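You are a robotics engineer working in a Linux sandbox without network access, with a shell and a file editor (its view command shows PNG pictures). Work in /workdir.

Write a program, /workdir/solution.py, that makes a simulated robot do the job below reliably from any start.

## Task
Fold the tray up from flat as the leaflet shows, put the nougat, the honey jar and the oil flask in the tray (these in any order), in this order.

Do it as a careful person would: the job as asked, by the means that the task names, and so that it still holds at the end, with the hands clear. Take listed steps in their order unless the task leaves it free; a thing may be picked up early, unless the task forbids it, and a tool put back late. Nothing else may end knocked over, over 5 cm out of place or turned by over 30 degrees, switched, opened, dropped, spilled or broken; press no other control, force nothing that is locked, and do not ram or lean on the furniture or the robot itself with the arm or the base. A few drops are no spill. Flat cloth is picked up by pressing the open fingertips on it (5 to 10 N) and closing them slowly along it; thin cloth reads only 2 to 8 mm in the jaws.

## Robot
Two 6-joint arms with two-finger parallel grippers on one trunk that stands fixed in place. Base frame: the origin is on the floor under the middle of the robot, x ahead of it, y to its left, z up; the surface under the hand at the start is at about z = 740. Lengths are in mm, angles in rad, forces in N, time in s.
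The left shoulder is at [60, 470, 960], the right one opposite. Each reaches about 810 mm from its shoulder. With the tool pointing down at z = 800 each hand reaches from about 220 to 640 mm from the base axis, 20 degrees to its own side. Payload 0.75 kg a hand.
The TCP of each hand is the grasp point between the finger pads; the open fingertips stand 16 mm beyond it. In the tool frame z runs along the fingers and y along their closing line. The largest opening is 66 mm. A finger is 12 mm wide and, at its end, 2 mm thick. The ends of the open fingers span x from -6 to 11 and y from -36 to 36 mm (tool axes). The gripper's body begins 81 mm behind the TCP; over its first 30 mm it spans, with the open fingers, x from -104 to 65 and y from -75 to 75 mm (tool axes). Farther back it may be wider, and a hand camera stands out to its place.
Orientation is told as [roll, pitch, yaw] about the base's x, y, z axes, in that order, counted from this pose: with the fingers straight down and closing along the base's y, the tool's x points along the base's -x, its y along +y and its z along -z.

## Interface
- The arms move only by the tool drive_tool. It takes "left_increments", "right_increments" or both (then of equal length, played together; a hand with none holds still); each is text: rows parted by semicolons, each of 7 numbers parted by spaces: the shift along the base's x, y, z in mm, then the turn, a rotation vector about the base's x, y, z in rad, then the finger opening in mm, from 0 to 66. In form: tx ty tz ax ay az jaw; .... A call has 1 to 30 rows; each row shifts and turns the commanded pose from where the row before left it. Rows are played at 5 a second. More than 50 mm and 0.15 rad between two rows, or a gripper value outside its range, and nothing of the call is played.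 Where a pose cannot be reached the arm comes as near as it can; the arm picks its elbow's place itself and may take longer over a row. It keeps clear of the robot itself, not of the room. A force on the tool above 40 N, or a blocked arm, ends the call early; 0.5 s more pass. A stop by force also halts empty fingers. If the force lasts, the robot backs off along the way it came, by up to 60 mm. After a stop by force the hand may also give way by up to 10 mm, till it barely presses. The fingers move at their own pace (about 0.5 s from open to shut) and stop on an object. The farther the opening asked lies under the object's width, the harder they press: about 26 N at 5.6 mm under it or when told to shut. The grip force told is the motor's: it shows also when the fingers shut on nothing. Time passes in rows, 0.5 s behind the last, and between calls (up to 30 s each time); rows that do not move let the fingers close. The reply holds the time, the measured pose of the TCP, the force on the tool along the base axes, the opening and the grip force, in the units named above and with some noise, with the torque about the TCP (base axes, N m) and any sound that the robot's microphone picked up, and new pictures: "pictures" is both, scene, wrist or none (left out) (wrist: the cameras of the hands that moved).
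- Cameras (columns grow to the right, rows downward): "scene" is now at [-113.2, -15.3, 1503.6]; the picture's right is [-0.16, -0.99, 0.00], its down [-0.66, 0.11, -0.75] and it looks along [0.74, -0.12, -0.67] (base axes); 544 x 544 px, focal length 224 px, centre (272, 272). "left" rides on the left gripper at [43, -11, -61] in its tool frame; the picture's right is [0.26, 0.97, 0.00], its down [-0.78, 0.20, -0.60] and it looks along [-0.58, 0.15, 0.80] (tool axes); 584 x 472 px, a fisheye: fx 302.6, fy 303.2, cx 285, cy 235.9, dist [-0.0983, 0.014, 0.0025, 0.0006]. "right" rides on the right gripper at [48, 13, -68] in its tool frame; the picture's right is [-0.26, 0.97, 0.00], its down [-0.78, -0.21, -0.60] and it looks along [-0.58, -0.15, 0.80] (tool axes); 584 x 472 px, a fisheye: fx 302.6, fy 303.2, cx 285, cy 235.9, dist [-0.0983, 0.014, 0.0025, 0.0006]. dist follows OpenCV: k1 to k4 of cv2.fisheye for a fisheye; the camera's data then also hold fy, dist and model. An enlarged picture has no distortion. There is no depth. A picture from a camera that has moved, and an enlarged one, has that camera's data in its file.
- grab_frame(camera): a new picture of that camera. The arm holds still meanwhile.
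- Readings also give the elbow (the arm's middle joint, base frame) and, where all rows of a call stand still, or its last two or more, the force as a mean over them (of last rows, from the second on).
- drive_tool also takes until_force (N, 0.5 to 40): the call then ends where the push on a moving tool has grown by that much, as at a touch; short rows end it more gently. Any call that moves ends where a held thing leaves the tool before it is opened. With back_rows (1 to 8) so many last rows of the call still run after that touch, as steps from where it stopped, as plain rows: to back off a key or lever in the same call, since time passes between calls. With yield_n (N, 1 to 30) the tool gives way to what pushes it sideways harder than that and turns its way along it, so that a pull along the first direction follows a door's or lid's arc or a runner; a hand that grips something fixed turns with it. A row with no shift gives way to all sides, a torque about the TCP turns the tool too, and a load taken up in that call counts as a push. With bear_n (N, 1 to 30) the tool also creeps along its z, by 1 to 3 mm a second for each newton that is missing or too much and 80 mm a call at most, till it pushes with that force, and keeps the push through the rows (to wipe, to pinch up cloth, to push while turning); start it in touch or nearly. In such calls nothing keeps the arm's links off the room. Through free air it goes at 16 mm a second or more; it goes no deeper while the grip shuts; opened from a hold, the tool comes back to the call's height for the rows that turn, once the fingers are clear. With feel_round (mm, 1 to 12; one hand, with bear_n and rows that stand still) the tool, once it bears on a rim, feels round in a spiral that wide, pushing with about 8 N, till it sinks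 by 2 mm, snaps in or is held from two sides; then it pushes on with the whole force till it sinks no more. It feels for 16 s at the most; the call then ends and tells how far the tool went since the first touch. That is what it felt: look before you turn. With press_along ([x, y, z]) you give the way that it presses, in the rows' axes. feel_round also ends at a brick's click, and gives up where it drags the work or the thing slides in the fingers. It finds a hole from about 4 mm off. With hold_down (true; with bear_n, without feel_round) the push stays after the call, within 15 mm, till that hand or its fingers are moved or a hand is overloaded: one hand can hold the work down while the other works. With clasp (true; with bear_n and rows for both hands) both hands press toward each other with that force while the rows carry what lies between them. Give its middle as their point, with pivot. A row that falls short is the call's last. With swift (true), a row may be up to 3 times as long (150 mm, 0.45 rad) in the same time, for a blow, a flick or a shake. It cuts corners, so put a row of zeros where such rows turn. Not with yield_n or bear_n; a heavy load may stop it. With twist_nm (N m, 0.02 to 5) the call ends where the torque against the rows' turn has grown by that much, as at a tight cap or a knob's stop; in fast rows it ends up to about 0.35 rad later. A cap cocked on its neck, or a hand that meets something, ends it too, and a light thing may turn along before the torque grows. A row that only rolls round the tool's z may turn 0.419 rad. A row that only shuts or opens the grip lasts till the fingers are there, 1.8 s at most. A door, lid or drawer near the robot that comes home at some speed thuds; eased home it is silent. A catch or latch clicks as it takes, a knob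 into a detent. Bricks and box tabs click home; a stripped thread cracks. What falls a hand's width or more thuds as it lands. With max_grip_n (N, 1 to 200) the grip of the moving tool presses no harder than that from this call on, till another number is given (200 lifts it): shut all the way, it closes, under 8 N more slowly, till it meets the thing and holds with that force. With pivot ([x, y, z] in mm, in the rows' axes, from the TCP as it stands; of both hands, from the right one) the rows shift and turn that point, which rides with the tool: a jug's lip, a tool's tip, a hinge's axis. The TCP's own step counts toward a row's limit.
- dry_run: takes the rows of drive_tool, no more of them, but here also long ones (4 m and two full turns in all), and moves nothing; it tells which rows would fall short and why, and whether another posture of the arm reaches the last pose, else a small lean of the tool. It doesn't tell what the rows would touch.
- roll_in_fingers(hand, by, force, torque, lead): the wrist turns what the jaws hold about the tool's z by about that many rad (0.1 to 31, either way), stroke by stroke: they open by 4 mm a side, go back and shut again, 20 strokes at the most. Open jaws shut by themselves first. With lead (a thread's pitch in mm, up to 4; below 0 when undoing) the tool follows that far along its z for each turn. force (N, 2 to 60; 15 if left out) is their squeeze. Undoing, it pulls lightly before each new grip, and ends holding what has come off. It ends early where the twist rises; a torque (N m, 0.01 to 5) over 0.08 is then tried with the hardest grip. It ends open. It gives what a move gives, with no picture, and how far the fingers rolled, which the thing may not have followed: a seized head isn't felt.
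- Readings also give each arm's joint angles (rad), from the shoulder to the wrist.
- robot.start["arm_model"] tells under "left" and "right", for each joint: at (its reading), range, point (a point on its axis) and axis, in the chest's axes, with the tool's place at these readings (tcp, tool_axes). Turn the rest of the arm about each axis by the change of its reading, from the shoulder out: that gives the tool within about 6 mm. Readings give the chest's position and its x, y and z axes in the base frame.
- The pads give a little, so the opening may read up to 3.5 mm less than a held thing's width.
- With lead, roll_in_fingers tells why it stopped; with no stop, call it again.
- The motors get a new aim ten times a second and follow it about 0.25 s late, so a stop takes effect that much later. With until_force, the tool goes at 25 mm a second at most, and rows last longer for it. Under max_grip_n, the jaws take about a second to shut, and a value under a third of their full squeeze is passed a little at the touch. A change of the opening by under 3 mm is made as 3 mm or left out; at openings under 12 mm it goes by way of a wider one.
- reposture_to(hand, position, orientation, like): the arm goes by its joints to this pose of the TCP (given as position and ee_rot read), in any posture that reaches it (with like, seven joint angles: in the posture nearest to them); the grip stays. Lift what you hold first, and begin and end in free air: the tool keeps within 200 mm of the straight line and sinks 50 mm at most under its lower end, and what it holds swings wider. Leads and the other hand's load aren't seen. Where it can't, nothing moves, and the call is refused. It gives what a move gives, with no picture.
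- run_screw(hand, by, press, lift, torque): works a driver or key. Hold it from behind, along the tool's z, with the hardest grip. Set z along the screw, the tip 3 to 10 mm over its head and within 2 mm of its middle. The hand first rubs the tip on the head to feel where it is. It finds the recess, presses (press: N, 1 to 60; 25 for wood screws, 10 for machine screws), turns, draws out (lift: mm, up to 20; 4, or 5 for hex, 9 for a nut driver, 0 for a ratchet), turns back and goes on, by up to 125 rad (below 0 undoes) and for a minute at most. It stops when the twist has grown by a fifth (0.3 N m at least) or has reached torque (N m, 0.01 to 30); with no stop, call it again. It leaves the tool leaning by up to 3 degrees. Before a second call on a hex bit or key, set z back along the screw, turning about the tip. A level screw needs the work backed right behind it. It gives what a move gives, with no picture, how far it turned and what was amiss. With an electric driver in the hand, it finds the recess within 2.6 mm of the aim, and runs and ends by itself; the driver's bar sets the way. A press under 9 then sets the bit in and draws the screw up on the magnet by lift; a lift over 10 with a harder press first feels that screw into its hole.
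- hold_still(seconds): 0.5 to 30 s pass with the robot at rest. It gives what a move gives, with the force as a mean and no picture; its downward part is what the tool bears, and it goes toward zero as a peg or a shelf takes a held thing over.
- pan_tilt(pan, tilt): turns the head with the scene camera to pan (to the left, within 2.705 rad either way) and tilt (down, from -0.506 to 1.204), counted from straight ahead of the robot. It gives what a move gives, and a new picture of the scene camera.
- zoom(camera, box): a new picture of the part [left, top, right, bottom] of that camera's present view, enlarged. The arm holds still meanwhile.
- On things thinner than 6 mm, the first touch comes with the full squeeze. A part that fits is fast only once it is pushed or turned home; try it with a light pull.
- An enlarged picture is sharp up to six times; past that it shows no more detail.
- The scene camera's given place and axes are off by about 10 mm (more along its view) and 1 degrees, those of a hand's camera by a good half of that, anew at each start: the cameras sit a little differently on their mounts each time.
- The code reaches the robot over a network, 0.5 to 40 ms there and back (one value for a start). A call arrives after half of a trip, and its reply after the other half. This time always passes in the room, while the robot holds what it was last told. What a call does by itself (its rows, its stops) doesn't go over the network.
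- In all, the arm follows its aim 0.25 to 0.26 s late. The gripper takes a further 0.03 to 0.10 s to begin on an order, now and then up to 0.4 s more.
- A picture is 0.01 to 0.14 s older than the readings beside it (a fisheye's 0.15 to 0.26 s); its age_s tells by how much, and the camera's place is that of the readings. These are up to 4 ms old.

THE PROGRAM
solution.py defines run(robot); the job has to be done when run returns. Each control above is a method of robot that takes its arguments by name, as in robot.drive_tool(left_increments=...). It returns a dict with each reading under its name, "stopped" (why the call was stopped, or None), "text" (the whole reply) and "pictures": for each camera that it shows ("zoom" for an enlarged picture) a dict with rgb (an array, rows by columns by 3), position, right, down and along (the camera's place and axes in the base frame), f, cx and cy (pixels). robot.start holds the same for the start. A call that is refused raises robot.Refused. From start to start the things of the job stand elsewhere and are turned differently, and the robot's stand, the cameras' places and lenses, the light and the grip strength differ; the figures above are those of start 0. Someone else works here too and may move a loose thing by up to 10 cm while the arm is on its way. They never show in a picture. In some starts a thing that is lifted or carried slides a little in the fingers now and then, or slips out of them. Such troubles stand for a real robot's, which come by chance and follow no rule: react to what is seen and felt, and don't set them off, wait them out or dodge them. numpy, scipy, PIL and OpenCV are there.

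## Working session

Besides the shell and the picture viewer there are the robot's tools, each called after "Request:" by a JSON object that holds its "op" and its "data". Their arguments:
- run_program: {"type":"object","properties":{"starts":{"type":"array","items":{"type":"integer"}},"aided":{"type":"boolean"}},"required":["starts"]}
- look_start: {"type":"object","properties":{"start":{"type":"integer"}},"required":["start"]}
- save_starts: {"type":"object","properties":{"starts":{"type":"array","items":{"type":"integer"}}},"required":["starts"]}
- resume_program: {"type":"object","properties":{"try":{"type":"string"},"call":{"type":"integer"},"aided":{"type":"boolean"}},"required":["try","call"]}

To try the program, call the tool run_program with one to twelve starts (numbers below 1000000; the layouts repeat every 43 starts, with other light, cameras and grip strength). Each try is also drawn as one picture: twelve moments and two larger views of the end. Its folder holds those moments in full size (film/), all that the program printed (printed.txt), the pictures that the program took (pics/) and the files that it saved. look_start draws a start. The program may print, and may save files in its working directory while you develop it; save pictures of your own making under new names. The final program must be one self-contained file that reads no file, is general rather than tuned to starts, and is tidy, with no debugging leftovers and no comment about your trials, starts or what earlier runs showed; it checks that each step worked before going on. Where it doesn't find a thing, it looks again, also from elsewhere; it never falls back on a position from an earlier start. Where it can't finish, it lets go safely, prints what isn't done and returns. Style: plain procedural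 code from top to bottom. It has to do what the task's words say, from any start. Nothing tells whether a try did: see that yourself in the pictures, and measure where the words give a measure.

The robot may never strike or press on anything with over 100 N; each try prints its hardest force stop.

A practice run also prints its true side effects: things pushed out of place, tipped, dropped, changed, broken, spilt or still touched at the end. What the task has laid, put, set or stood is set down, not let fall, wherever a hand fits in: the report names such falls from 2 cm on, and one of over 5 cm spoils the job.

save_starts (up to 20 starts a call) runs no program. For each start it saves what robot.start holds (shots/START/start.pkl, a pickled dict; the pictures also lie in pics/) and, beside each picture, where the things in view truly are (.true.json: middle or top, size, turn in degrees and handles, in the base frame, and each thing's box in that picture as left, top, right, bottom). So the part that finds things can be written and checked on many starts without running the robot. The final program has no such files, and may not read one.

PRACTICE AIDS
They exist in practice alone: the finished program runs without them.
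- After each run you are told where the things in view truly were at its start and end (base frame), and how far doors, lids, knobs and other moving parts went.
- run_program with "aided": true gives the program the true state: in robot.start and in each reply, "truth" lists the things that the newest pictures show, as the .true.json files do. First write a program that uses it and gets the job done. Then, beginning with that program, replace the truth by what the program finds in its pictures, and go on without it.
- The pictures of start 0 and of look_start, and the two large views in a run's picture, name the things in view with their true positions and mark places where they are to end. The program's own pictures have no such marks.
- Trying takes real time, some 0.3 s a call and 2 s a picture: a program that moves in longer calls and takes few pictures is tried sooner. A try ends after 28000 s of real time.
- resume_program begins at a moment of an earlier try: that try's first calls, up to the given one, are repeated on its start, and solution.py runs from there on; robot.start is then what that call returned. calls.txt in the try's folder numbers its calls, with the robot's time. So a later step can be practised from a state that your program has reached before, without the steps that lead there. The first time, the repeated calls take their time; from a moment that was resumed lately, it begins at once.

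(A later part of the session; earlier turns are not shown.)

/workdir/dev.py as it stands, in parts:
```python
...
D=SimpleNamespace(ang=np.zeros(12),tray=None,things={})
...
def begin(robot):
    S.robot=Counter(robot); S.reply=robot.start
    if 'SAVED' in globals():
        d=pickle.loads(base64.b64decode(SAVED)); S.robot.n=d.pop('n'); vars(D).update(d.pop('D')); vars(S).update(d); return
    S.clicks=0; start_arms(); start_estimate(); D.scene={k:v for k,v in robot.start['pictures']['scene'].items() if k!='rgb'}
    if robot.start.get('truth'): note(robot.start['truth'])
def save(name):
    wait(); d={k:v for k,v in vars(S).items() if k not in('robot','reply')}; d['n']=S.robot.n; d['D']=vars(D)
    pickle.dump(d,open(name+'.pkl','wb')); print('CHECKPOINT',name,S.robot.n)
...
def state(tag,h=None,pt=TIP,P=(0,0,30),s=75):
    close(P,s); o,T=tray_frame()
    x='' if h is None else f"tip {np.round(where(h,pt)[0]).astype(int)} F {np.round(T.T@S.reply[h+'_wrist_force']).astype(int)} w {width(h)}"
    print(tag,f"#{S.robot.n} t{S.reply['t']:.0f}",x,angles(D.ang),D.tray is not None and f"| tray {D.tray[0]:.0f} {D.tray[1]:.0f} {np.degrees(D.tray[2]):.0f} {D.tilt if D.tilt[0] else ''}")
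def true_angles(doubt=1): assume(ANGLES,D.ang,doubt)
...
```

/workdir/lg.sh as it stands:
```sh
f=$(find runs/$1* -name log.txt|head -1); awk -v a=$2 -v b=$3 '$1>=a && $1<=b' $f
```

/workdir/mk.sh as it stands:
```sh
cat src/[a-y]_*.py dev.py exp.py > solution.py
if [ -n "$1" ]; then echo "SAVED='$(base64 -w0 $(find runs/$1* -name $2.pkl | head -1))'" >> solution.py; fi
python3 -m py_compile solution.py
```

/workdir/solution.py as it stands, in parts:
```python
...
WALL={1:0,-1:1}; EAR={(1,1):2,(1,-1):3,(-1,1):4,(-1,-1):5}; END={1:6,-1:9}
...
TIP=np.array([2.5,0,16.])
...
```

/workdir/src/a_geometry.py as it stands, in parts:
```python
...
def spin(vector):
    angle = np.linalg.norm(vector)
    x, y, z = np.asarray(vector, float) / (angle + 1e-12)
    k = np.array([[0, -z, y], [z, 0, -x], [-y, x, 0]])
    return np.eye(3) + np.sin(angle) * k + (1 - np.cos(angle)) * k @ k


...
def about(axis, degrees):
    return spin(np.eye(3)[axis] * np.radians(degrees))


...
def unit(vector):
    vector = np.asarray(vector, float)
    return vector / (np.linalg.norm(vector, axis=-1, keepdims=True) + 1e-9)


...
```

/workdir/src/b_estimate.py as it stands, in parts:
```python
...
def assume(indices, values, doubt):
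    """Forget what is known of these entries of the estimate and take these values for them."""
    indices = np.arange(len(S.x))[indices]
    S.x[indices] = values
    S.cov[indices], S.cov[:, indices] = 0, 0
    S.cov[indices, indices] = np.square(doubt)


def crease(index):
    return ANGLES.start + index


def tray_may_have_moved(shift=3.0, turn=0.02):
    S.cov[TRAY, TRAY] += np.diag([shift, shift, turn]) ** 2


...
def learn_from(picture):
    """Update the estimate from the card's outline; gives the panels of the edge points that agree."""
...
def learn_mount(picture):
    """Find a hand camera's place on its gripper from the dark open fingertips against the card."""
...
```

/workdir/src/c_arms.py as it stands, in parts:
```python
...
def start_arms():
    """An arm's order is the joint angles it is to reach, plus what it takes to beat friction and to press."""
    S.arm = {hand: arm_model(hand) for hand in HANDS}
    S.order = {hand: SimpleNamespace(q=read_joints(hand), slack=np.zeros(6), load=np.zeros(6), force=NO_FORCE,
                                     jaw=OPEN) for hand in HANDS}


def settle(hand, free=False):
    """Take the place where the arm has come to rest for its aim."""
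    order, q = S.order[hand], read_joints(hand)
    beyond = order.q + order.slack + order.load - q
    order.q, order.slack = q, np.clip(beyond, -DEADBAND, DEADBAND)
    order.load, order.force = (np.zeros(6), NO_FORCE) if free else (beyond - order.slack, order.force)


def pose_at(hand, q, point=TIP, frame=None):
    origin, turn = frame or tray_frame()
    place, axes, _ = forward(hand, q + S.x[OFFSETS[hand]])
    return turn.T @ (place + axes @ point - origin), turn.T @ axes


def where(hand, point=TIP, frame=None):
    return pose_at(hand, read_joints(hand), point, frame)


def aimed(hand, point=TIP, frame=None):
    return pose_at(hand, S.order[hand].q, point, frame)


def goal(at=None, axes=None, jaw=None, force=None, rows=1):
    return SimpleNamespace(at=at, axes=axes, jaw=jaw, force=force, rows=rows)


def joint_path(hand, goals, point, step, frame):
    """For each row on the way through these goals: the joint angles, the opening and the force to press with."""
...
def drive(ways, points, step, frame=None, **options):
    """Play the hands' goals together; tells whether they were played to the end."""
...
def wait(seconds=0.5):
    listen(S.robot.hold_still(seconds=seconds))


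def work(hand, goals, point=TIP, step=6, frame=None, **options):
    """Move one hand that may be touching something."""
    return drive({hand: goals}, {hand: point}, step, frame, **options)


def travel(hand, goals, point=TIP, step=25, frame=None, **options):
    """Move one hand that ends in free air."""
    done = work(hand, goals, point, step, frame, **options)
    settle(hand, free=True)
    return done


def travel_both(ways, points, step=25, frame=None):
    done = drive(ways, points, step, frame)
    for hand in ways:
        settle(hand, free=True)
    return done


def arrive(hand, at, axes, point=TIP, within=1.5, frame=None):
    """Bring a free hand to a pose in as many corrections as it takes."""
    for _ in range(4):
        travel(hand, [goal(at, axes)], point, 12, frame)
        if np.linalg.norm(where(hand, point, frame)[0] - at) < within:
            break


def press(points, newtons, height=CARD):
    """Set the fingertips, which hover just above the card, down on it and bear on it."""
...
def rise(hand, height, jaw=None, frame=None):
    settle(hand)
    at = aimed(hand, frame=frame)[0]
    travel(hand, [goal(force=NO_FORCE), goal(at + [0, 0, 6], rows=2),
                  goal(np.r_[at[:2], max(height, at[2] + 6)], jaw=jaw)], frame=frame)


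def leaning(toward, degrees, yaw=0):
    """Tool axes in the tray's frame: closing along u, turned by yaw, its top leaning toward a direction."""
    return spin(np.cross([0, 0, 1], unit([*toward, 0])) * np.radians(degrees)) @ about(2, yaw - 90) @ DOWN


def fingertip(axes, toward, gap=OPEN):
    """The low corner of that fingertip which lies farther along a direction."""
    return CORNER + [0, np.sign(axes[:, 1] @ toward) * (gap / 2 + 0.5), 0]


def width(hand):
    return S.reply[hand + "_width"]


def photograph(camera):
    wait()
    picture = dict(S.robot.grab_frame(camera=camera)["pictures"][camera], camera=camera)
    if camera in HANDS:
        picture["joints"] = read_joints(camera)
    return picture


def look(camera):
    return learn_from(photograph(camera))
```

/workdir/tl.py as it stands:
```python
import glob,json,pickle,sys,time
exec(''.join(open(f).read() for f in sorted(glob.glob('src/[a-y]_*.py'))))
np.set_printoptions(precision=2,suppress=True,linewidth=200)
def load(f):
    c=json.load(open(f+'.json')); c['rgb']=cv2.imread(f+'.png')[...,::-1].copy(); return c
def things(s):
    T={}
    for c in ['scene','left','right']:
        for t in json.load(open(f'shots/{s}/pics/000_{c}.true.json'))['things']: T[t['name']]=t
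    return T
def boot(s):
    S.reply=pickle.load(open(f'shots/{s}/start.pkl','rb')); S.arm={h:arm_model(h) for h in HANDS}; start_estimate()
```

```bash
cd /workdir; cat > src/f_walls.py <<'EOF'


# ---------------------------------------------------------------- the blank and its long walls

BENCH = np.array([360.0, 0.0, np.pi / 2])
CORNERS = {LEFT: CORNER, RIGHT: CORNER}
TIPS = {LEFT: TIP, RIGHT: TIP}


def stand_back(*hands):
    travel_both({hand: [goal([200 * SIDE[hand], 0, 200], leaning([SIDE[hand], 0], 15, -40 * SIDE[hand]))]
                 for hand in hands}, TIPS)


def learn_mounts():
    for hand in HANDS:
        side = SIDE[hand]
        for along in (120, 90, 60):
            travel(hand, [goal([along * side, 0, 130], leaning([side, 0], 10, -60 * side), OPEN)])
            picture = photograph(hand)
            if learn_mount(picture):
                learn_from(picture)
                break


def calibrate():
    """Look at the flat blank from several postures, which shows each arm's joint offsets."""
    for u, v, z, lean, yaw in ((220, -60, 120, 0, 90), (200, 0, 150, 0, 60), (200, 0, 60, 30, 0),
                               (110, 0, 100, 25, 0), (90, 60, 110, 22, 90), (90, -60, 110, 22, 90)):
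        travel_both({hand: [goal([u * side, v, z], leaning([side, 0], lean, -yaw * side), OPEN)]
                     for hand, side in SIDE.items()}, TIPS)
        for hand in HANDS:
            look(hand)


def slide_blank():
    """Draw the flat blank under two fingertips to where both arms reach all its sides."""
    across = 0 if abs(S.x[TRAY][0] - 370) < 65 else 93 * np.sign(S.x[TRAY][0] - 370)
    square = spin([0, 0, BENCH[2] - S.x[TRAY][2]])
    for height in (70, 12):
        travel_both({hand: [goal([145 * side, across, height], square @ leaning([side, 0], 15, -50 * side), 0)]
                     for hand, side in SIDE.items()}, CORNERS)
    press(CORNERS, 9)
    for _ in range(4):
        start = S.x[TRAY].copy()
        shift, turn = np.r_[(BENCH - start)[:2], 0], BENCH[2] - start[2]
        if np.linalg.norm(shift) < 8 and abs(turn) < 0.035:
            break
        shares, ways = np.linspace(0, 1, int(max(np.linalg.norm(shift), abs(turn) * 170) / 8) + 3), {}
        for hand in HANDS:
            settle(hand)
            arm = aimed(hand, CORNER, TABLE)[0] - [*start[:2], 0]
            track = [[*start[:2], 0] + shift * share + spin([0, 0, turn * share]) @ arm for share in shares]
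            ways[hand] = [goal(b, force=4.5 * unit(b - a) + [0, 0, -9]) for a, b in zip(track, track[1:])]
            ways[hand].append(goal(force=[0, 0, -9]))
        before = [where(hand, CORNER, TABLE)[0][:2] for hand in HANDS]
        drive(ways, CORNERS, 20, TABLE)
        after = [where(hand, CORNER, TABLE)[0][:2] for hand in HANDS]
        turn = np.arctan2(*(after[0] - after[1])[::-1]) - np.arctan2(*(before[0] - before[1])[::-1])
        middle = np.mean(after, 0) + spin([0, 0, turn])[:2, :2] @ (start[:2] - np.mean(before, 0))
        assume(TRAY, [*middle, start[2] + turn], [6, 6, 0.04])
        for hand in HANDS:
            look(hand)
    for hand in HANDS:
        rise(hand, 70)
    tray_may_have_moved()


def astride(hand, side=1, tilt=0):
    """Tool axes that close across the tray, leaning to the hand's own end and by tilt toward a side."""
    return about(0, -side * tilt) @ leaning([SIDE[hand], 0], 22, -90 * SIDE[hand])


def squeeze(hand, opening, newtons, point):
    """Close the jaws a little at a time, so that the arm can follow."""
    count = int(np.ceil((S.order[hand].jaw - opening) / 3.6))
    work(hand, [goal(jaw=jaw, rows=3) for jaw in np.linspace(S.order[hand].jaw, opening, count + 1)[1:]], point,
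         max_grip_n=newtons)
    settle(hand)


def hold_down(hand, u, v, axes, newtons=22):
    travel(hand, [goal([u, v, max(40, aimed(hand)[0][2])], axes, 0), goal([u, v, 12])], CORNER)
    press({hand: CORNER}, newtons)


def loosen_wall(side):
    """Bend a long wall up far enough for a finger to get under its edge.

    A hand stands astride the wall, one fingertip on the base and one on the table, nips the edge and rocks it up.
    The left hand's nip on the bare edge lasts for a few degrees, enough for the right hand to nip it properly.
    """
    out = np.array([0, side, 0])
    axes = {hand: astride(hand, side, 3) for hand in HANDS}
    inner = {hand: fingertip(axes[hand], -out) for hand in HANDS}
    at = {hand: np.array([75 * SIDE[hand], 58 * side, 0]) for hand in HANDS}
    travel_both({hand: [goal(at[hand] + [0, 0, 90], axes[hand], OPEN), goal(at[hand] + [0, 0, 35])]
                 for hand in HANDS}, inner)
    for hand in HANDS:
        look(hand)
    for hand in HANDS:
        arrive(hand, at[hand] + [0, 0, 9], axes[hand], inner[hand])
    press({LEFT: inner[LEFT]}, 16)
    squeeze(LEFT, 50, 14, inner[LEFT])
    inner[LEFT] = fingertip(axes[LEFT], -out, width(LEFT))
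    state('nipA',LEFT,inner[LEFT])
    work(LEFT, [goal(axes=about(0, 6.5 * side) @ axes[LEFT], force=[0, 0, -16], rows=3)], inner[LEFT])
    state('liftA',LEFT,inner[LEFT])
    press({RIGHT: inner[RIGHT]}, 16)
    squeeze(RIGHT, 50, 14, inner[RIGHT])
    gap = width(RIGHT)
    inner[RIGHT] = fingertip(axes[RIGHT], -out, gap)
    state('nipB',RIGHT,inner[RIGHT])
    work(LEFT, [goal(jaw=width(LEFT) + 4, force=[0, 0, -5])], inner[LEFT])
    rise(LEFT, 60, OPEN)
    hold_down(LEFT, 55, -10 * side, astride(LEFT))
    for angle in (10, 20, 30, 37):
        work(RIGHT, [goal(axes=about(0, angle * side) @ axes[RIGHT], force=[0, -2 * side, -18], rows=2)], inner[RIGHT])
        settle(RIGHT)
        state('liftB',RIGHT,inner[RIGHT])
    wait(2)
    work(RIGHT, [goal(axes=about(0, 14 * side) @ axes[RIGHT], rows=5), goal(jaw=gap + 4, force=[0, 0, -4])], inner[RIGHT])
    settle(RIGHT)
    travel(RIGHT, [goal([-75, 62 * side, 12], force=NO_FORCE, rows=2), goal(jaw=OPEN, rows=2)], inner[RIGHT], 6)
    state('free',RIGHT,inner[RIGHT])


def behind_edge(angle, radius, depth=10):
    """Where a fingertip holds a flap at this angle, with depth of it below the edge: outward and up from the crease."""
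    turn, slope = np.radians(angle), np.radians(max(angle, 85))
    edge = radius * np.array([np.cos(turn), np.sin(turn)]) + 1.5 * np.array([np.sin(turn), 1 - np.cos(turn)])
    return edge - depth * np.array([np.cos(slope), np.sin(slope)])


def raise_wall(side):
    """Hook a loosened long wall with the right hand's outer finger and bend it well past upright, so that it stays."""
    axes = astride(RIGHT)
    outer = fingertip(axes, [0, side, 0])

    def on_arc(angle, newtons):
        out, up = behind_edge(angle, WALL_HEIGHT)
        slope = np.radians(max(angle, 70))
        return goal([-35, side * (HALF_WIDTH + out), up], force=newtons * np.array([0, -side * np.sin(slope), np.cos(slope)]))

    travel(RIGHT, [goal([-35, 127 * side, 9], axes)], outer)
    arrive(RIGHT, [-35, 125 * side, 7], axes, outer)
    work(RIGHT, [on_arc(angle, 5) for angle in (18, 18, *np.linspace(25, 128, 12))], outer, 12)
    wait(6)
    state('top',RIGHT,outer)
    travel(RIGHT, [on_arc(angle, 0) for angle in np.linspace(128, 60, 6)], outer, 12)
    rise(RIGHT, 90)
    state('back',RIGHT,outer)
EOF
cat > exp.py <<'EOF'
def run(robot):
    begin(robot)
    assume(TRAY,D.tray+[5,-5,.02],[15,15,.03])
    learn_mounts(); slide_blank(); state('slid'); calibrate(); print(S.x[TRAY]-D.tray); save('cal')
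    for side in(1,-1):
        loosen_wall(side); raise_wall(side); rise(L,90); true_angles(); tray_may_have_moved()
    save('walls')
EOF
sh mk.sh
```

```text
(no output)
```

Request:
{"op": "run_program", "data": {"starts": [14,6,28], "aided": true}}

```text
start 14: the program crashed; ended at 171 s after 150 calls; force stops 0; side effects: wg tray is still touched; picture: runs/030_start14/film.png
truly, at the start (base frame, mm): tray middle [375.0, 17.0, 741.0], turned -72.0 degrees; nougat middle [591.0, 193.0, 756.0], turned -134.0 degrees; tray inside top [379.0, 18.0, 743.0], turned -72.0 degrees; honey jar middle [378.0, 412.0, 772.0], turned -175.0 degrees; oil flask middle [362.0, -396.0, 803.0], turned -42.0 degrees; tray front wall middle [287.0, -12.0, 741.0], turned to 0.0 degrees (shut 90.0, open 0.0); tray right front ear middle [333.0, -149.0, 741.0], turned to 0.0 degrees (shut 90.0, open 0.0); tray left wall top middle [321.0, 183.0, 741.0], turned to 0.0 degrees (shut 90.0, open 0.0); tray left inner wall middle [312.0, 211.0, 741.0], turned to 0.0 degrees (shut 90.0, open 0.0); tray left outer wall middle [330.0, 155.0, 741.0], turned to 0.0 degrees (shut 90.0, open 0.0); tray left front ear middle [243.0, 126.0, 741.0], turned to 0.0 degrees (shut 90.0, open 0.0); tray right outer wall middle [421.0, -121.0, 741.0], turned to 0.0 degrees (shut 90.0, open 0.0); tray right wall top middle [430.0, -149.0, 741.0], turned to 0.0 degrees (shut 90.0, open 0.0); tray left back ear middle [418.0, 183.0, 741.0], turned to 0.0 degrees (shut 90.0, open 0.0); tray right inner wall middle [439.0, -177.0, 741.0], turned to 0.0 degrees (shut 90.0, open 0.0); tray right back ear middle [508.0, -92.0, 741.0], turned to 0.0 degrees (shut 90.0, open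 0.0)
truly, at the end (base frame, mm): tray middle [363.0, 4.0, 741.0], turned -87.0 degrees; nougat middle [591.0, 193.0, 756.0], turned -134.0 degrees; tray inside top [367.0, 4.0, 743.0], turned -87.0 degrees; honey jar middle [378.0, 412.0, 772.0], turned -175.0 degrees; oil flask middle [362.0, -396.0, 803.0], turned -42.0 degrees; tray right back ear middle [462.0, -136.0, 742.0], turned to 0.0 degrees (shut 90.0, open 0.0); tray back wall middle [456.0, 8.0, 742.0], turned to 0.0 degrees (shut 90.0, open 0.0); tray left outer wall middle [357.0, 149.0, 742.0], turned to 0.0 degrees (shut 90.0, open 0.0); tray front wall middle [270.0, 0.0, 742.0], turned to 0.0 degrees (shut 90.0, open 0.0); tray right outer wall middle [370.0, -141.0, 742.0], turned to 0.0 degrees (shut 90.0, open 0.0); tray left wall top middle [355.0, 178.0, 742.0], turned to 0.2 degrees (shut 90.0, open 0.0); tray left front ear middle [265.0, 144.0, 742.0], turned to 0.0 degrees (shut 90.0, open 0.0); tray right wall top middle [371.0, -171.0, 742.0], turned to 0.1 degrees (shut 90.0, open 0.0); tray left back ear middle [448.0, 152.0, 742.0], turned to 0.0 degrees (shut 90.0, open 0.0); tray right inner wall middle [373.0, -200.0, 742.0], turned to -0.0 degrees (shut 90.0, open 0.0); tray left inner wall middle [354.0, 208.0, 742.0], turned to -0.0 degrees (shut 90.0, open 0.0)
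truly, parts that move: tray front wall turns from 90 (shut) to 0 (open) degrees: 0 at the start, 0 to 13.9 on the way, 0 at the end; tray right front ear turns from 90 (shut) to 0 (open) degrees: 0 at the start, 0 to 0 on the way, 0 at the end; tray left wall top turns from 90 (shut) to 0 (open) degrees: 0 at the start, 0 to 0.2 on the way, 0.2 at the end; tray left inner wall turns from 90 (shut) to 0 (open) degrees: 0 at the start, 0 to 0 on the way, -0 at the end; tray left outer wall turns from 90 (shut) to 0 (open) degrees: 0 at the start, 0 to 0 on the way, 0 at the end; tray left front ear turns from 90 (shut) to 0 (open) degrees: 0 at the start, 0 to 0 on the way, 0 at the end; tray right outer wall turns from 90 (shut) to 0 (open) degrees: 0 at the start, 0 to 0 on the way, 0 at the end; tray right wall top turns from 90 (shut) to 0 (open) degrees: 0 at the start, 0 to 0.1 on the way, 0.1 at the end
  | tray 362 3 92 
top #108 t120 tip [-40  32  35] F [-3  3  2] w 65.7  | tray 362 3 92 
back #111 t124 tip [-32  93  88] F [ 0 -1 -4] w 65.7  | tray 362 3 92 
nipA #128 t148 tip [ 74 -66   3] F [-1 -2 17] w 54.7  | tray 363 4 92 
liftA #130 t149 tip [ 74 -66   3] F [-4 -5 12] w 54.5 F=6 | tray 363 4 92 
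nipB #134 t155 tip [-75 -68   3] F [ 1 -5 18] w 52.4 F=6 | tray 364 4 93 
liftB #141 t165 tip [-75 -68   3] F [ 4 -8 13] w 52.3 F=14 | tray 363 4 93 
liftB #143 t166 tip [-76 -67   3] F [ 3 -7 14] w 48.9  | tray 363 4 93 
liftB #145 t167 tip [-77 -65   3] F [ 8 -7 11] w 48.4  | tray 363 4 93 
  # 146 right hand out of reach, approached as far as the arm can: row 2 (row 2: the arm can't take that pose from this posture; short by 6.0 mm and 0.035 rad
liftB #147 t168 tip [-78 -64   4] F [ 6 -5  7] w 48.2  | tray 363 4 93 
  # 149 right hand out of reach, approached as far as the arm can: row 1 (row 1: the arm can't take that pose from this posture; short by 14.0 mm and 0.087 ra
Traceback (most recent call last):
  File "solution.py", line 765, in run
    loosen_wall(side); raise_wall(side); rise(L,90); true_angles(); tray_may_have_moved()
    ~~~~~~~~~~~^^^^^^
  File "solution.py", line 675, in loosen_wall
    travel(RIGHT, [goal([-75, 62 * side, 12], force=NO_FORCE, rows=2), goal(jaw=OPEN, rows=2)], inner[RIGHT], 6)
    ~~~~~~^^^^^^^^^^^^^^^^^^^^^^^^^^^^^^^^^^^^^^^^^^^^^^^^^^^^^^^^^^^^^^^^^^^^^^^^^^^^^^^^^^^^^^^^^^^^^^^^^^^^^^
  File "solution.py", line 492, in travel
    done = work(hand, goals, point, step, frame, **options)
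  File "solution.py", line 487, in work
    return drive({hand: goals}, {hand: point}, step, frame, **options)
  File "solution.py", line 752, in drive
    ok=_drive(ways,points,step,frame,**options); f=lambda a,d=1:' '.join(f'{x:.{d}f}' for x in a); T=(frame or tray_frame())[1]
  File "solution.py", line 467, in drive
    listen(S.robot.drive_tool(**rows, **options))
           ~~~~~~~~~~~~~~~~~~^^^^^^^^^^^^^^^^^^^
  File "solution.py", line 715, in g
    out=f(**a); s.n+=1
Refused: row 1 steps farther than a row can; nothing moved

start 6: the program ran to its end; ended at 203 s after 159 calls; force stops 0; side effects: none; picture: runs/030_start6/film.png
truly, at the start (base frame, mm): tray middle [332.0, -6.0, 741.0], turned -112.0 degrees; nougat middle [577.0, 190.0, 756.0], turned -21.0 degrees; tray inside top [336.0, -7.0, 743.0], turned -112.0 degrees; honey jar middle [469.0, 453.0, 772.0], turned -178.0 degrees; oil flask middle [419.0, -311.0, 803.0], turned -144.0 degrees; tray right back ear middle [365.0, -174.0, 741.0], turned to 0.0 degrees (shut 90.0, open 0.0); tray right outer wall middle [279.0, -141.0, 741.0], turned to 0.0 degrees (shut 90.0, open 0.0); tray back wall middle [419.0, -40.0, 741.0], turned to 0.0 degrees (shut 90.0, open 0.0); tray right wall top middle [268.0, -169.0, 741.0], turned to 0.0 degrees (shut 90.0, open 0.0); tray right inner wall middle [257.0, -196.0, 741.0], turned to 0.0 degrees (shut 90.0, open 0.0); tray left front ear middle [300.0, 162.0, 741.0], turned to 0.0 degrees (shut 90.0, open 0.0); tray left outer wall middle [386.0, 129.0, 741.0], turned to 0.0 degrees (shut 90.0, open 0.0); tray left wall top middle [397.0, 157.0, 741.0], turned to 0.0 degrees (shut 90.0, open 0.0); tray right front ear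 middle [194.0, -107.0, 741.0], turned to 0.0 degrees (shut 90.0, open 0.0); tray left inner wall middle [407.0, 184.0, 741.0], turned to 0.0 degrees (shut 90.0, open 0.0); tray front wall middle [246.0, 28.0, 741.0], turned to 0.0 degrees (shut 90.0, open 0.0)
truly, at the end (base frame, mm): tray middle [366.0, 7.0, 741.0], turned -93.0 degrees; nougat middle [577.0, 190.0, 756.0], turned -21.0 degrees; tray inside top [370.0, 7.0, 743.0], turned -93.0 degrees; honey jar middle [469.0, 453.0, 772.0], turned -178.0 degrees; oil flask middle [419.0, -311.0, 803.0], turned -144.0 degrees; tray back wall middle [439.0, 4.0, 767.0], turned to 76.1 degrees (shut 90.0, open 0.0); tray right back ear middle [431.0, -141.0, 766.0], turned to 0.0 degrees (shut 90.0, open 0.0); tray left outer wall middle [373.0, 152.0, 742.0], turned to 0.2 degrees (shut 90.0, open 0.0); tray front wall middle [273.0, 12.0, 742.0], turned to 0.9 degrees (shut 90.0, open 0.0); tray left back ear middle [446.0, 148.0, 766.0], turned to -0.0 degrees (shut 90.0, open 0.0); tray left front ear middle [282.0, 156.0, 742.0], turned to 0.0 degrees (shut 90.0, open 0.0); tray left wall top middle [375.0, 182.0, 742.0], turned to 0.1 degrees (shut 90.0, open 0.0); tray right outer wall middle [358.0, -138.0, 742.0], turned to 0.1 degrees (shut 90.0, open 0.0); tray right wall top middle [357.0, -167.0, 742.0], turned to 0.2 degrees (shut 90.0, open 0.0); tray left inner wall middle [376.0, 211.0, 742.0], turned to -0.0 degrees (shut 90.0, open 0.0); tray right inner wall middle [355.0, -197.0, 742.0], turned to -0.0 degrees (shut 90.0, open 0.0)
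truly, parts that move: tray right back ear turns from 90 (shut) to 0 (open) degrees: 0 at the start, 0 to 0 on the way, 0 at the end; tray right outer wall turns from 90 (shut) to 0 (open) degrees: 0 at the start, 0 to 0.1 on the way, 0.1 at the end; tray back wall turns from 90 (shut) to 0 (open) degrees: 0 at the start, 0 to 130.6 on the way, 76.1 at the end; tray right wall top turns from 90 (shut) to 0 (open) degrees: 0 at the start, 0 to 0.3 on the way, 0.2 at the end; tray right inner wall turns from 90 (shut) to 0 (open) degrees: 0 at the start, 0 to 0 on the way, -0 at the end; tray left front ear turns from 90 (shut) to 0 (open) degrees: 0 at the start, 0 to 0 on the way, 0 at the end; tray left outer wall turns from 90 (shut) to 0 (open) degrees: 0 at the start, 0 to 0.4 on the way, 0.2 at the end; tray left wall top turns from 90 (shut) to 0 (open) degrees: 0 at the start, 0 to 0.1 on the way, 0.1 at the end
slid #33 t33   | tray 360 2 87 
[-1.9  1.8  0. ]
CHECKPOINT cal 64
  # 73 right hand out of reach, approached as far as the arm can: row 3 (row 3: the arm would meet the robot's body; short by 6.0 mm and 0.0 rad)
nipA #78 t88 tip [74 62  2] F [ 0 -1 19] w 58.4  | tray 358 2 88 
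liftA #80 t89 tip [74 62  2] F [ 2  2 18] w 58.4 N=7 | tray 358 2 88 
  # 81 right hand out of reach, approached as far as the arm can: row 4 (row 4: the arm would meet the robot's body; short by 7.0 mm and 0.017 rad)
  # 82 right hand out of reach, approached as far as the arm can: row 1 (row 1: the arm would meet the robot's body; short by 10.0 mm and 0.017 rad)
nipB #84 t94 tip [-70  69   3] F [-4  3  6] w 50.8 N=7 | tray 358 2 88 
liftB #91 t104 tip [-68  65   3] F [-5  4  5] w 49.6  | tray 361 2 88 
liftB #93 t104 tip [-64  60   4] F [-4  3  3] w 49.6  | tray 361 2 88 
liftB #95 t106 tip [-60  51   6] F [-16  11  10] w 49.6  | tray 362 4 88 
liftB #97 t107 tip [-59  42   4] F [-4  3  3] w 49.6  | tray 365 8 88 
free #101 t114 tip [-58  53  26] F [ 5 -4 -3] w 66.0  | tray 365 7 88 
top #107 t127 tip [-40  31  30] F [-3  3  3] w 66.0  | tray 365 7 88 
back #110 t131 tip [-34  95  86] F [ 0  0 -4] w 66.0  | tray 365 7 88 
nipA #126 t154 tip [ 74 -68   2] F [ 0  1 17] w 54.4  | tray 368 8 88 
liftA #128 t155 tip [ 74 -68   2] F [-2 -5 14] w 53.6 F=6 | tray 368 8 88 
nipB #132 t166 tip [-73 -68   3] F [-1  0 18] w 54.8 F=6 | tray 369 7 88 
liftB #139 t174 tip [-73 -68   3] F [ 6 -9 12] w 54.0 F=16 | tray 369 7 88 
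liftB #141 t176 tip [-72 -67   3] F [ 6 -8 12] w 53.6 F=26 | tray 369 7 88 
liftB #143 t177 tip [-72 -67   2] F [ 4 -4 13] w 52.8 F=37 | tray 369 7 88 
liftB #145 t178 tip [-72 -67   3] F [ 3 -4 12] w 52.4 F=42 | tray 369 7 88 
free #149 t184 tip [-76 -61   7] F [ 6 -5 -4] w 66.0 F=20 | tray 368 7 88 
top #154 t196 tip [-39 -42  34] F [ 4 -9 -1] w 66.0 F=131 | tray 366 7 87 
back #157 t200 tip [-35 -94  82] F [ 0 -1 -3] w 66.0 F=76 | tray 366 7 87 
CHECKPOINT walls 159

start 28: the program ran to its end; ended at 189 s after 148 calls; force stops 0; side effects: none; picture: runs/030_start28/film.png
truly, at the start (base frame, mm): tray middle [329.0, 79.0, 741.0], turned -91.0 degrees; nougat middle [564.0, 247.0, 756.0], turned 10.0 degrees; tray inside top [333.0, 79.0, 743.0], turned -91.0 degrees; honey jar middle [412.0, 411.0, 772.0], turned 133.0 degrees; oil flask middle [317.0, -404.0, 803.0], turned 87.0 degrees; tray right outer wall middle [327.0, -66.0, 741.0], turned to 0.0 degrees (shut 90.0, open 0.0); tray right wall top middle [327.0, -96.0, 741.0], turned to 0.0 degrees (shut 90.0, open 0.0); tray left outer wall middle [330.0, 224.0, 741.0], turned to 0.0 degrees (shut 90.0, open 0.0); tray right inner wall middle [326.0, -125.0, 741.0], turned to 0.0 degrees (shut 90.0, open 0.0); tray left wall top middle [330.0, 254.0, 741.0], turned to 0.0 degrees (shut 90.0, open 0.0); tray left back ear middle [422.0, 222.0, 741.0], turned to 0.0 degrees (shut 90.0, open 0.0); tray right back ear middle [419.0, -66.0, 741.0], turned to 0.0 degrees (shut 90.0, open 0.0); tray left inner wall middle [331.0, 283.0, 741.0], turned to 0.0 degrees (shut 90.0, open 0.0); tray right front ear middle [235.0, -65.0, 741.0], turned to 0.0 degrees (shut 90.0,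 open 0.0); tray left front ear middle [238.0, 224.0, 741.0], turned to 0.0 degrees (shut 90.0, open 0.0); tray back wall middle [422.0, 78.0, 741.0], turned to 0.0 degrees (shut 90.0, open 0.0)
truly, at the end (base frame, mm): tray middle [356.0, 9.0, 741.0], turned -92.0 degrees; nougat middle [564.0, 247.0, 756.0], turned 10.0 degrees; tray inside top [360.0, 9.0, 743.0], turned -92.0 degrees; honey jar middle [412.0, 411.0, 772.0], turned 133.0 degrees; oil flask middle [317.0, -404.0, 803.0], turned 87.0 degrees; tray back wall middle [449.0, 6.0, 742.0], turned to 0.0 degrees (shut 90.0, open 0.0); tray front wall middle [282.0, 11.0, 767.0], turned to 74.2 degrees (shut 90.0, open 0.0); tray left front ear middle [287.0, 155.0, 766.0], turned to -0.0 degrees (shut 90.0, open 0.0); tray left outer wall middle [360.0, 154.0, 742.0], turned to 0.8 degrees (shut 90.0, open 0.0); tray right back ear middle [444.0, -138.0, 742.0], turned to 0.1 degrees (shut 90.0, open 0.0); tray left wall top middle [361.0, 184.0, 742.0], turned to 0.2 degrees (shut 90.0, open 0.0); tray right outer wall middle [352.0, -136.0, 742.0], turned to 0.1 degrees (shut 90.0, open 0.0); tray left back ear middle [452.0, 151.0, 742.0], turned to 0.0 degrees (shut 90.0, open 0.0); tray left inner wall middle [362.0, 213.0, 743.0], turned to -0.0 degrees (shut 90.0, open 0.0); tray right wall top middle [351.0, -166.0, 742.0], turned to 0.1 degrees (shut 90.0, open 0.0); tray right front ear middle [279.0, -134.0, 766.0], turned to 0.0 degrees (shut 90.0, open 0.0)
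truly, parts that move: tray right outer wall turns from 90 (shut) to 0 (open) degrees: 0 at the start, 0 to 0.1 on the way, 0.1 at the end; tray right wall top turns from 90 (shut) to 0 (open) degrees: 0 at the start, 0 to 0.2 on the way, 0.1 at the end; tray left outer wall turns from 90 (shut) to 0 (open) degrees: 0 at the start, 0 to 0.8 on the way, 0.8 at the end; tray right inner wall turns from 90 (shut) to 0 (open) degrees: 0 at the start, 0 to 0 on the way, -0 at the end; tray left wall top turns from 90 (shut) to 0 (open) degrees: 0 at the start, 0 to 0.2 on the way, 0.2 at the end; tray left back ear turns from 90 (shut) to 0 (open) degrees: 0 at the start, 0 to 0 on the way, 0 at the end; tray right back ear turns from 90 (shut) to 0 (open) degrees: 0 at the start, 0 to 0.1 on the way, 0.1 at the end; tray left inner wall turns from 90 (shut) to 0 (open) degrees: 0 at the start, 0 to 0 on the way, -0 at the end
slid #18 t22   | tray 357 6 88 
[ 4.  -2.3 -0. ]
CHECKPOINT cal 49
nipA #64 t72 tip [77 64  2] F [ 1  3 16] w 56.6  | tray 355 6 88 
liftA #66 t74 tip [77 65  2] F [ 1  2 14] w 54.4 N=6 | tray 355 6 88 
  # 68 right hand out of reach, approached as far as the arm can: row 1 (row 1: the arm would meet the robot's body; short by 7.0 mm and 0.017 rad)
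nipB #70 t80 tip [-74  68   2] F [-6  3 17] w 52.9 N=6 | tray 355 6 88 
liftB #77 t89 tip [-74  67   2] F [-7  5 13] w 52.2 N=15 | tray 355 6 88 
liftB #79 t90 tip [-74  67   2] F [-8  7 14] w 51.8 N=25 | tray 355 6 88 
liftB #81 t91 tip [-73  67   2] F [-10   7  15] w 51.4 N=34 | tray 355 6 88 
liftB #83 t92 tip [-73  66   2] F [-12   8  18] w 51.4 N=41 | tray 355 6 88 
free #87 t98 tip [-71  59  15] F [ 0 -1 -4] w 65.9 N=20 | tray 356 6 88 
top #93 t111 tip [-33  43  34] F [-3  6  4] w 65.9 N=128 | tray 357 6 88 
back #96 t115 tip [-32  94  89] F [ 0  0 -3] w 65.9 N=74 | tray 357 6 88 
nipA #113 t139 tip [ 76 -66   3] F [-2 -2 19] w 55.5 N=74 | tray 359 8 88 
liftA #115 t140 tip [ 78 -65   3] F [-6 -6 10] w 52.2 N=74 F=5 | tray 357 8 88 
nipB #119 t151 tip [-78 -66   3] F [ 4 -3 17] w 55.1 N=74 | tray 358 8 89 
liftB #126 t160 tip [-78 -66   3] F [ 10 -10   8] w 54.8 N=74 F=11 | tray 357 8 89 
liftB #128 t161 tip [-79 -64   2] F [ 6 -7 10] w 50.3 N=74 | tray 357 8 89 
liftB #130 t162 tip [-79 -63   2] F [ 7 -6  6] w 50.0 N=74 | tray 357 8 88 
liftB #132 t163 tip [-80 -62   2] F [ 6 -6  6] w 50.0 N=74 | tray 357 8 88 
free #136 t169 tip [-78 -62  10] F [ 0  1 -4] w 65.9 N=74 | tray 356 8 88 
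top #143 t182 tip [-33 -28  30] F [ 5 -2 -2] w 65.9 N=74 | tray 356 8 88 
back #146 t186 tip [-35 -95  83] F [ 1  1 -4] w 65.9 N=74 | tray 356 8 88 
CHECKPOINT walls 148
```

```bash
cd /workdir; sh lg.sh 030_start28 104 135; sed -n 1,22p runs/030_start14/printed.txt | cut -c1-200; sh lg.sh 030_start14 128 147
```

```text
104 loosen_wall l n1 aim 75 -58 9 err 0.1 1.4 -2.5 rot 0.1 0.1 0.3 F 0 0 0 | 2 2 2 jaw 66 65.9 0 
105 loosen_wall l n1 aim 75 -58 9 err 0.2 0.8 -1.1 rot 0.3 -0.0 0.3 F 0 0 0 | 1 2 -1 jaw 66 65.9 0 
106 loosen_wall r n3 aim -75 -58 9 err 1.1 1.3 -0.6 rot -0.1 -0.5 -0.1 F 0 0 0 | -2 2 2 jaw 66 65.9 0 
107 loosen_wall r n1 aim -75 -58 9 err 0.2 1.3 -2.1 rot 0.2 0.2 -0.1 F 0 0 0 | -5 6 2 jaw 66 65.9 0 
108 loosen_wall r n1 aim -75 -58 9 err 0.2 0.8 -2.0 rot 0.1 0.0 0.2 F 0 0 0 | 4 -4 -2 jaw 66 65.9 0 
109 loosen_wall r n1 aim -75 -58 9 err -1.2 -0.8 -1.9 rot 0.1 0.0 0.0 F 0 0 0 | 3 -2 -3 jaw 66 65.9 0 
110 loosen_wall l n3 aim 75 -57 2 err -0.1 -1.3 1.4 rot -0.4 0.1 -0.2 F 0 0 -6 | 3 4 11 jaw 66 65.5 0 
111 loosen_wall l n2 aim 75 -59 3 err 1.1 -0.1 -0.5 rot -0.4 -0.4 -0.9 F 0 0 -16 | 2 2 22 jaw 66 65.1 0 
112 squeeze l n15 aim 75 -59 3 err 0.6 -2.2 -0.4 rot -0.4 -0.3 -0.3 F 0 0 -16 | -2 -2 19 jaw 50 55.5 13 
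114 loosen_wall l n3 aim 76 -66 3 err 2.0 1.0 -0.2 rot 0.1 -0.4 -0.0 F 0 0 -16 | -6 -6 10 jaw 50 52.2 6 
116 loosen_wall r n3 aim -76 -59 2 err -0.6 -1.9 1.4 rot -0.4 0.0 -0.2 F 0 0 -6 | -2 1 14 jaw 66 65.1 0 
117 loosen_wall r n2 aim -77 -61 3 err -0.6 0.0 -0.4 rot -0.3 -0.2 0.4 F 0 0 -16 | -0 3 18 jaw 66 65.1 0 
118 squeeze r n15 aim -77 -61 3 err -0.8 -0.1 -0.5 rot -0.3 -0.2 0.3 F 0 0 -16 | 4 -3 17 jaw 50 55.1 13 
120 loosen_wall l n1 aim 76 -66 3 err 2.5 0.5 0.1 rot -0.1 -0.2 0.1 F 0 0 -5 | -1 -2 3 jaw 54 53.3 0 
121 rise l n5 aim 73 -94 60 err -0.3 1.0 -4.7 rot 0.2 -0.3 -0.3 F 0 0 0 | -0 -2 -4 jaw 66 65.9 0 
122 hold_down l n7 aim 55 10 12 err 0.3 0.1 6.2 rot -0.4 -0.1 -0.3 F 0 0 0 | 0 0 2 jaw 0 25.9 0 
123 hold_down l n6 aim 55 10 2 err 0.0 0.2 0.2 rot 0.1 0.2 0.2 F 0 0 -9 | 2 1 14 jaw 0 0.0 19 
124 hold_down l n2 aim 55 10 2 err 0.2 -0.2 0.1 rot -0.2 0.0 0.1 F 0 0 -22 | -1 -3 26 jaw 0 0.0 19 
125 loosen_wall r n2 aim -78 -66 3 err -0.4 0.3 0.2 rot -0.0 -0.1 0.0 F -0 2 -18 | 10 -10 8 jaw 50 54.8 10 
127 loosen_wall r n2 aim -78 -66 3 err -1.0 1.9 -0.7 rot 0.5 0.2 0.2 F -0 2 -18 | 6 -7 10 jaw 50 50.3 0 
129 loosen_wall r n3 aim -79 -64 2 err -0.2 0.7 -0.1 rot 0.4 -0.3 -0.5 F -0 2 -18 | 7 -6 6 jaw 50 50.0 0 
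131 loosen_wall r n2 aim -79 -63 2 err -1.2 1.3 -0.3 rot 0.3 -0.0 0.5 F -0 2 -18 | 6 -6 6 jaw 50 50.0 0 
134 loosen_wall r n6 aim -80 -62 2 err -1.5 -2.3 1.8 rot -0.1 -0.2 -0.5 F 0 0 -4 | -1 0 4 jaw 59 59.2 0 
135 loosen_wall r n4 aim -75 -62 12 err -2.9 -0.5 -1.9 rot 0.1 0.5 0.1 F 0 0 0 | -0 1 -4 jaw 66 65.9 0 
slid #33 t32   | tray 364 3 92 
[-4.7 -2.9 -0. ]
CHECKPOINT cal 64
nipA #77 t81 tip [75 66  3] F [ 5  2 26] w 54.0  | tray 362 3 93 
liftA #79 t82 tip [75 66  3] F [ 3  1 16] w 53.8 N=6 | tray 362 3 93 
nipB #83 t89 tip [-74  67   3] F [-3  1 24] w 52.5 N=6 | tray 362 3 92 
liftB #90 t97 tip [-74  68   2] F [-5  6 21] w 52.3 N=14 | tray 362 3 92 
liftB #92 t98 tip [-74  66   3] F [-2  4 20] w 48.8  | tray 362 3 92 
liftB #94 t99 tip [-73  65   2] F [-4  4 22] w 47.8  | tray 362 3 92 
liftB #96 t100 tip [-73  65   2] F [-4  6 22] w 47.5  | tray 362 3 92 
free #100 t106 tip [-74  64   9] F [ 1 -1 -4] w 65.7  | tray 362 3 92 
top #108 t120 tip [-40  32  35] F [-3  3  2] w 65.7  | tray 362 3 92 
back #111 t124 tip [-32  93  88] F [ 0 -1 -4] w 65.7  | tray 362 3 92 
nipA #128 t148 tip [ 74 -66   3] F [-1 -2 17] w 54.7  | tray 363 4 92 
liftA #130 t149 tip [ 74 -66   3] F [-4 -5 12] w 54.5 F=6 | tray 363 4 92 
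nipB #134 t155 tip [-75 -68   3] F [ 1 -5 18] w 52.4 F=6 | tray 364 4 93 
liftB #141 t165 tip [-75 -68   3] F [ 4 -8 13] w 52.3 F=14 | tray 363 4 93 
liftB #143 t166 tip [-76 -67   3] F [ 3 -7 14] w 48.9  | tray 363 4 93 
liftB #145 t167 tip [-77 -65   3] F [ 8 -7 11] w 48.4  | tray 363 4 93 
  # 146 right hand out of reach, approached as far as the arm can: row 2 (row 2: the arm can't take that pose from this posture; short by 6.0 mm and 0.035 rad
liftB #147 t168 tip [-78 -64   4] F [ 6 -5  7] w 48.2  | tray 363 4 93 
  # 149 right hand out of reach, approached as far as the arm can: row 1 (row 1: the arm can't take that pose from this posture; short by 14.0 mm and 0.087 ra
129 loosen_wall l n3 aim 74 -66 3 err -0.1 0.1 0.2 rot -0.0 -0.0 -0.0 F 0 0 -16 | -4 -5 12 jaw 50 54.5 10 
131 loosen_wall r n3 aim -74 -58 2 err -1.2 0.3 2.5 rot 0.3 -0.0 -0.1 F 0 0 -6 | -11 12 17 jaw 66 64.1 0 
132 loosen_wall r n2 aim -75 -58 5 err -0.7 0.1 -0.5 rot -0.2 0.3 0.7 F 0 0 -16 | -2 2 20 jaw 66 64.4 0 
133 squeeze r n15 aim -75 -58 5 err -0.0 -3.6 -0.8 rot -0.4 -0.0 0.1 F 0 0 -16 | 1 -5 18 jaw 50 52.4 7 
135 loosen_wall l n1 aim 74 -66 3 err 1.8 0.7 0.3 rot 0.0 -0.2 -0.0 F 0 0 -5 | 2 1 1 jaw 57 56.8 0 
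136 rise l n5 aim 71 -93 60 err -1.7 -0.1 -4.4 rot 0.4 -0.2 -0.4 F 0 0 0 | 1 -1 -3 jaw 66 65.8 0 
137 hold_down l n7 aim 55 10 12 err -2.3 -3.5 10.0 rot -1.2 0.8 0.2 F 0 0 0 | -1 -0 2 jaw 0 0.0 2 
138 hold_down l n7 aim 53 7 2 err -0.7 -0.4 0.4 rot -0.2 0.2 -0.2 F 0 0 -9 | 2 1 16 jaw 0 0.0 2 
139 hold_down l n2 aim 52 6 2 err 0.0 0.1 0.0 rot 0.0 0.2 -0.0 F 0 0 -22 | -3 -3 26 jaw 0 0.0 2 
140 loosen_wall r n2 aim -75 -68 3 err -0.5 0.0 -0.2 rot 0.6 -0.3 -0.7 F -0 2 -18 | 4 -8 13 jaw 50 52.3 6 
142 loosen_wall r n3 aim -75 -68 3 err -0.3 1.7 -0.3 rot 0.7 0.1 -0.3 F -0 2 -18 | 3 -7 14 jaw 50 48.9 0 
144 loosen_wall r n3 aim -76 -67 3 err -1.1 1.4 -0.2 rot 0.6 0.0 -0.0 F -0 2 -18 | 8 -7 11 jaw 50 48.4 0 
146 loosen_wall r n2 aim -77 -65 3 err -1.4 1.6 0.9 rot 3.8 0.0 0.3 F -0 2 -18 | 6 -5 7 jaw 50 48.2 0 
```

```bash
cd /workdir; cat > t2.py <<'EOF'
exec(open('tl.py').read())
boot(14); start_arms(); 
def reach(h,P,A,pt=TIP,x=360):
    S.x[TRAY]=[x,0,np.pi/2]; 
    path=joint_path(h,[goal([75*SIDE[h],0,120],astride(h)),goal(P,A)],pt,25,None); q=path[-1][0]; p,a=pose_at(h,q,pt)
    return q,np.linalg.norm(p-P)
for x in(360,380):
  for side in(1,-1):
    for a in(0,20,37):
        A=about(0,a*side)@astride(RIGHT,side,3); print(x,side,a,*reach(RIGHT,np.array([-75,66*side,3]),A,fingertip(A,[0,-side,0],52),x))
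EOF
python3 t2.py
```

```text
360 1 0 [ 1.02  0.53  1.99  0.54  0.3  -1.05] 0.003486715317232317
360 1 20 [ 0.88  0.61  1.81  0.73  0.73 -1.2 ] 0.0005829067883289918
360 1 37 [ 0.78  0.75  1.62  0.8   1.08 -1.18] 0.000707016465063875
360 -1 0 [ 0.67  0.86  1.3   0.45  0.83 -1.17] 0.001361918373895278
360 -1 20 [ 0.77  0.71  1.6   0.23  0.36 -1.05] 0.0008559687476943402
360 -1 37 [ 0.86  0.67  1.79 -1.53  0.15  0.65] 0.004110573583672026
380 1 0 [ 0.98  0.55  1.95  0.53  0.34 -1.08] 0.0025588361738651776
380 1 20 [ 0.84  0.64  1.75  0.7   0.77 -1.19] 0.0005373293570001685
380 1 37 [ 0.75  0.78  1.55  0.77  1.12 -1.16] 0.0005336575650431117
380 -1 0 [ 0.65  0.91  1.2   0.44  0.88 -1.17] 0.0017426248948417696
380 -1 20 [ 0.74  0.75  1.53  0.24  0.41 -1.09] 0.0006349097497859703
380 -1 37 [ 0.83  0.7   1.73 -1.3   0.13  0.39] 0.0009500075485317615
```

```bash
cd /workdir; cat > exp.py <<'EOF'
def nip(hand,side,u,lean,N,G,bias,tilt=3,angles=(5,10,15,25,35)):
    out=np.array([0,side,0]); A=about(0,-side*tilt)@leaning([SIDE[hand],0],lean,-90*SIDE[hand])
    pin=fingertip(A,-out); at=np.array([u,57.*side,0])
    travel(hand,[goal(at+[0,0,60],A,66),goal(at+[0,0,35])],pin); look(hand); arrive(hand,at+[0,0,9],A,pin)
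    press({hand:pin},N); settle(hand); p=aimed(hand,pin)[0]
    gap=119.7-abs(p[1])-1
    work(hand,[goal(p-out*(66-gap)/2,jaw=gap-1,rows=3),goal(rows=2)],pin,max_grip_n=G)
    work(hand,[goal(p-out*((66-gap)/2+bias),jaw=gap-7,rows=3),goal(rows=3)],pin,max_grip_n=G)
    pin=fingertip(A,-out,width(hand)); state(f'nip {lean} {N} {G} {bias}',hand,pin,[u,119*side,5],20); print('   g',S.reply[hand+'_gripper_force'],gap)
    for a in angles:
        work(hand,[goal(axes=about(0,a*side)@A,rows=3)],pin); state(f' {a}',hand,pin,[u,110*side,15],25); print('   g',S.reply[hand+'_gripper_force'])
        if D.ang[WALL[side]]<1: break
    ok=D.ang[WALL[side]]>20
    settle(hand); work(hand,[goal(axes=about(0,(14 if ok else 0)*side)@A,rows=3),goal(jaw=width(hand)+5,force=[0,0,-4])],pin); rise(hand,60,66); tray_may_have_moved()
    state('after')
    return ok
def run(robot):
    begin(robot); stand_back(L)
    for lean,N,G,b in((10,22,12,1),(10,26,18,1),(0,26,18,2),(10,28,24,2)):
        if nip(R,-1,-30,lean,N,G,b): break
EOF
sh mk.sh 030_start14 cal
```

```text
(no output)
```

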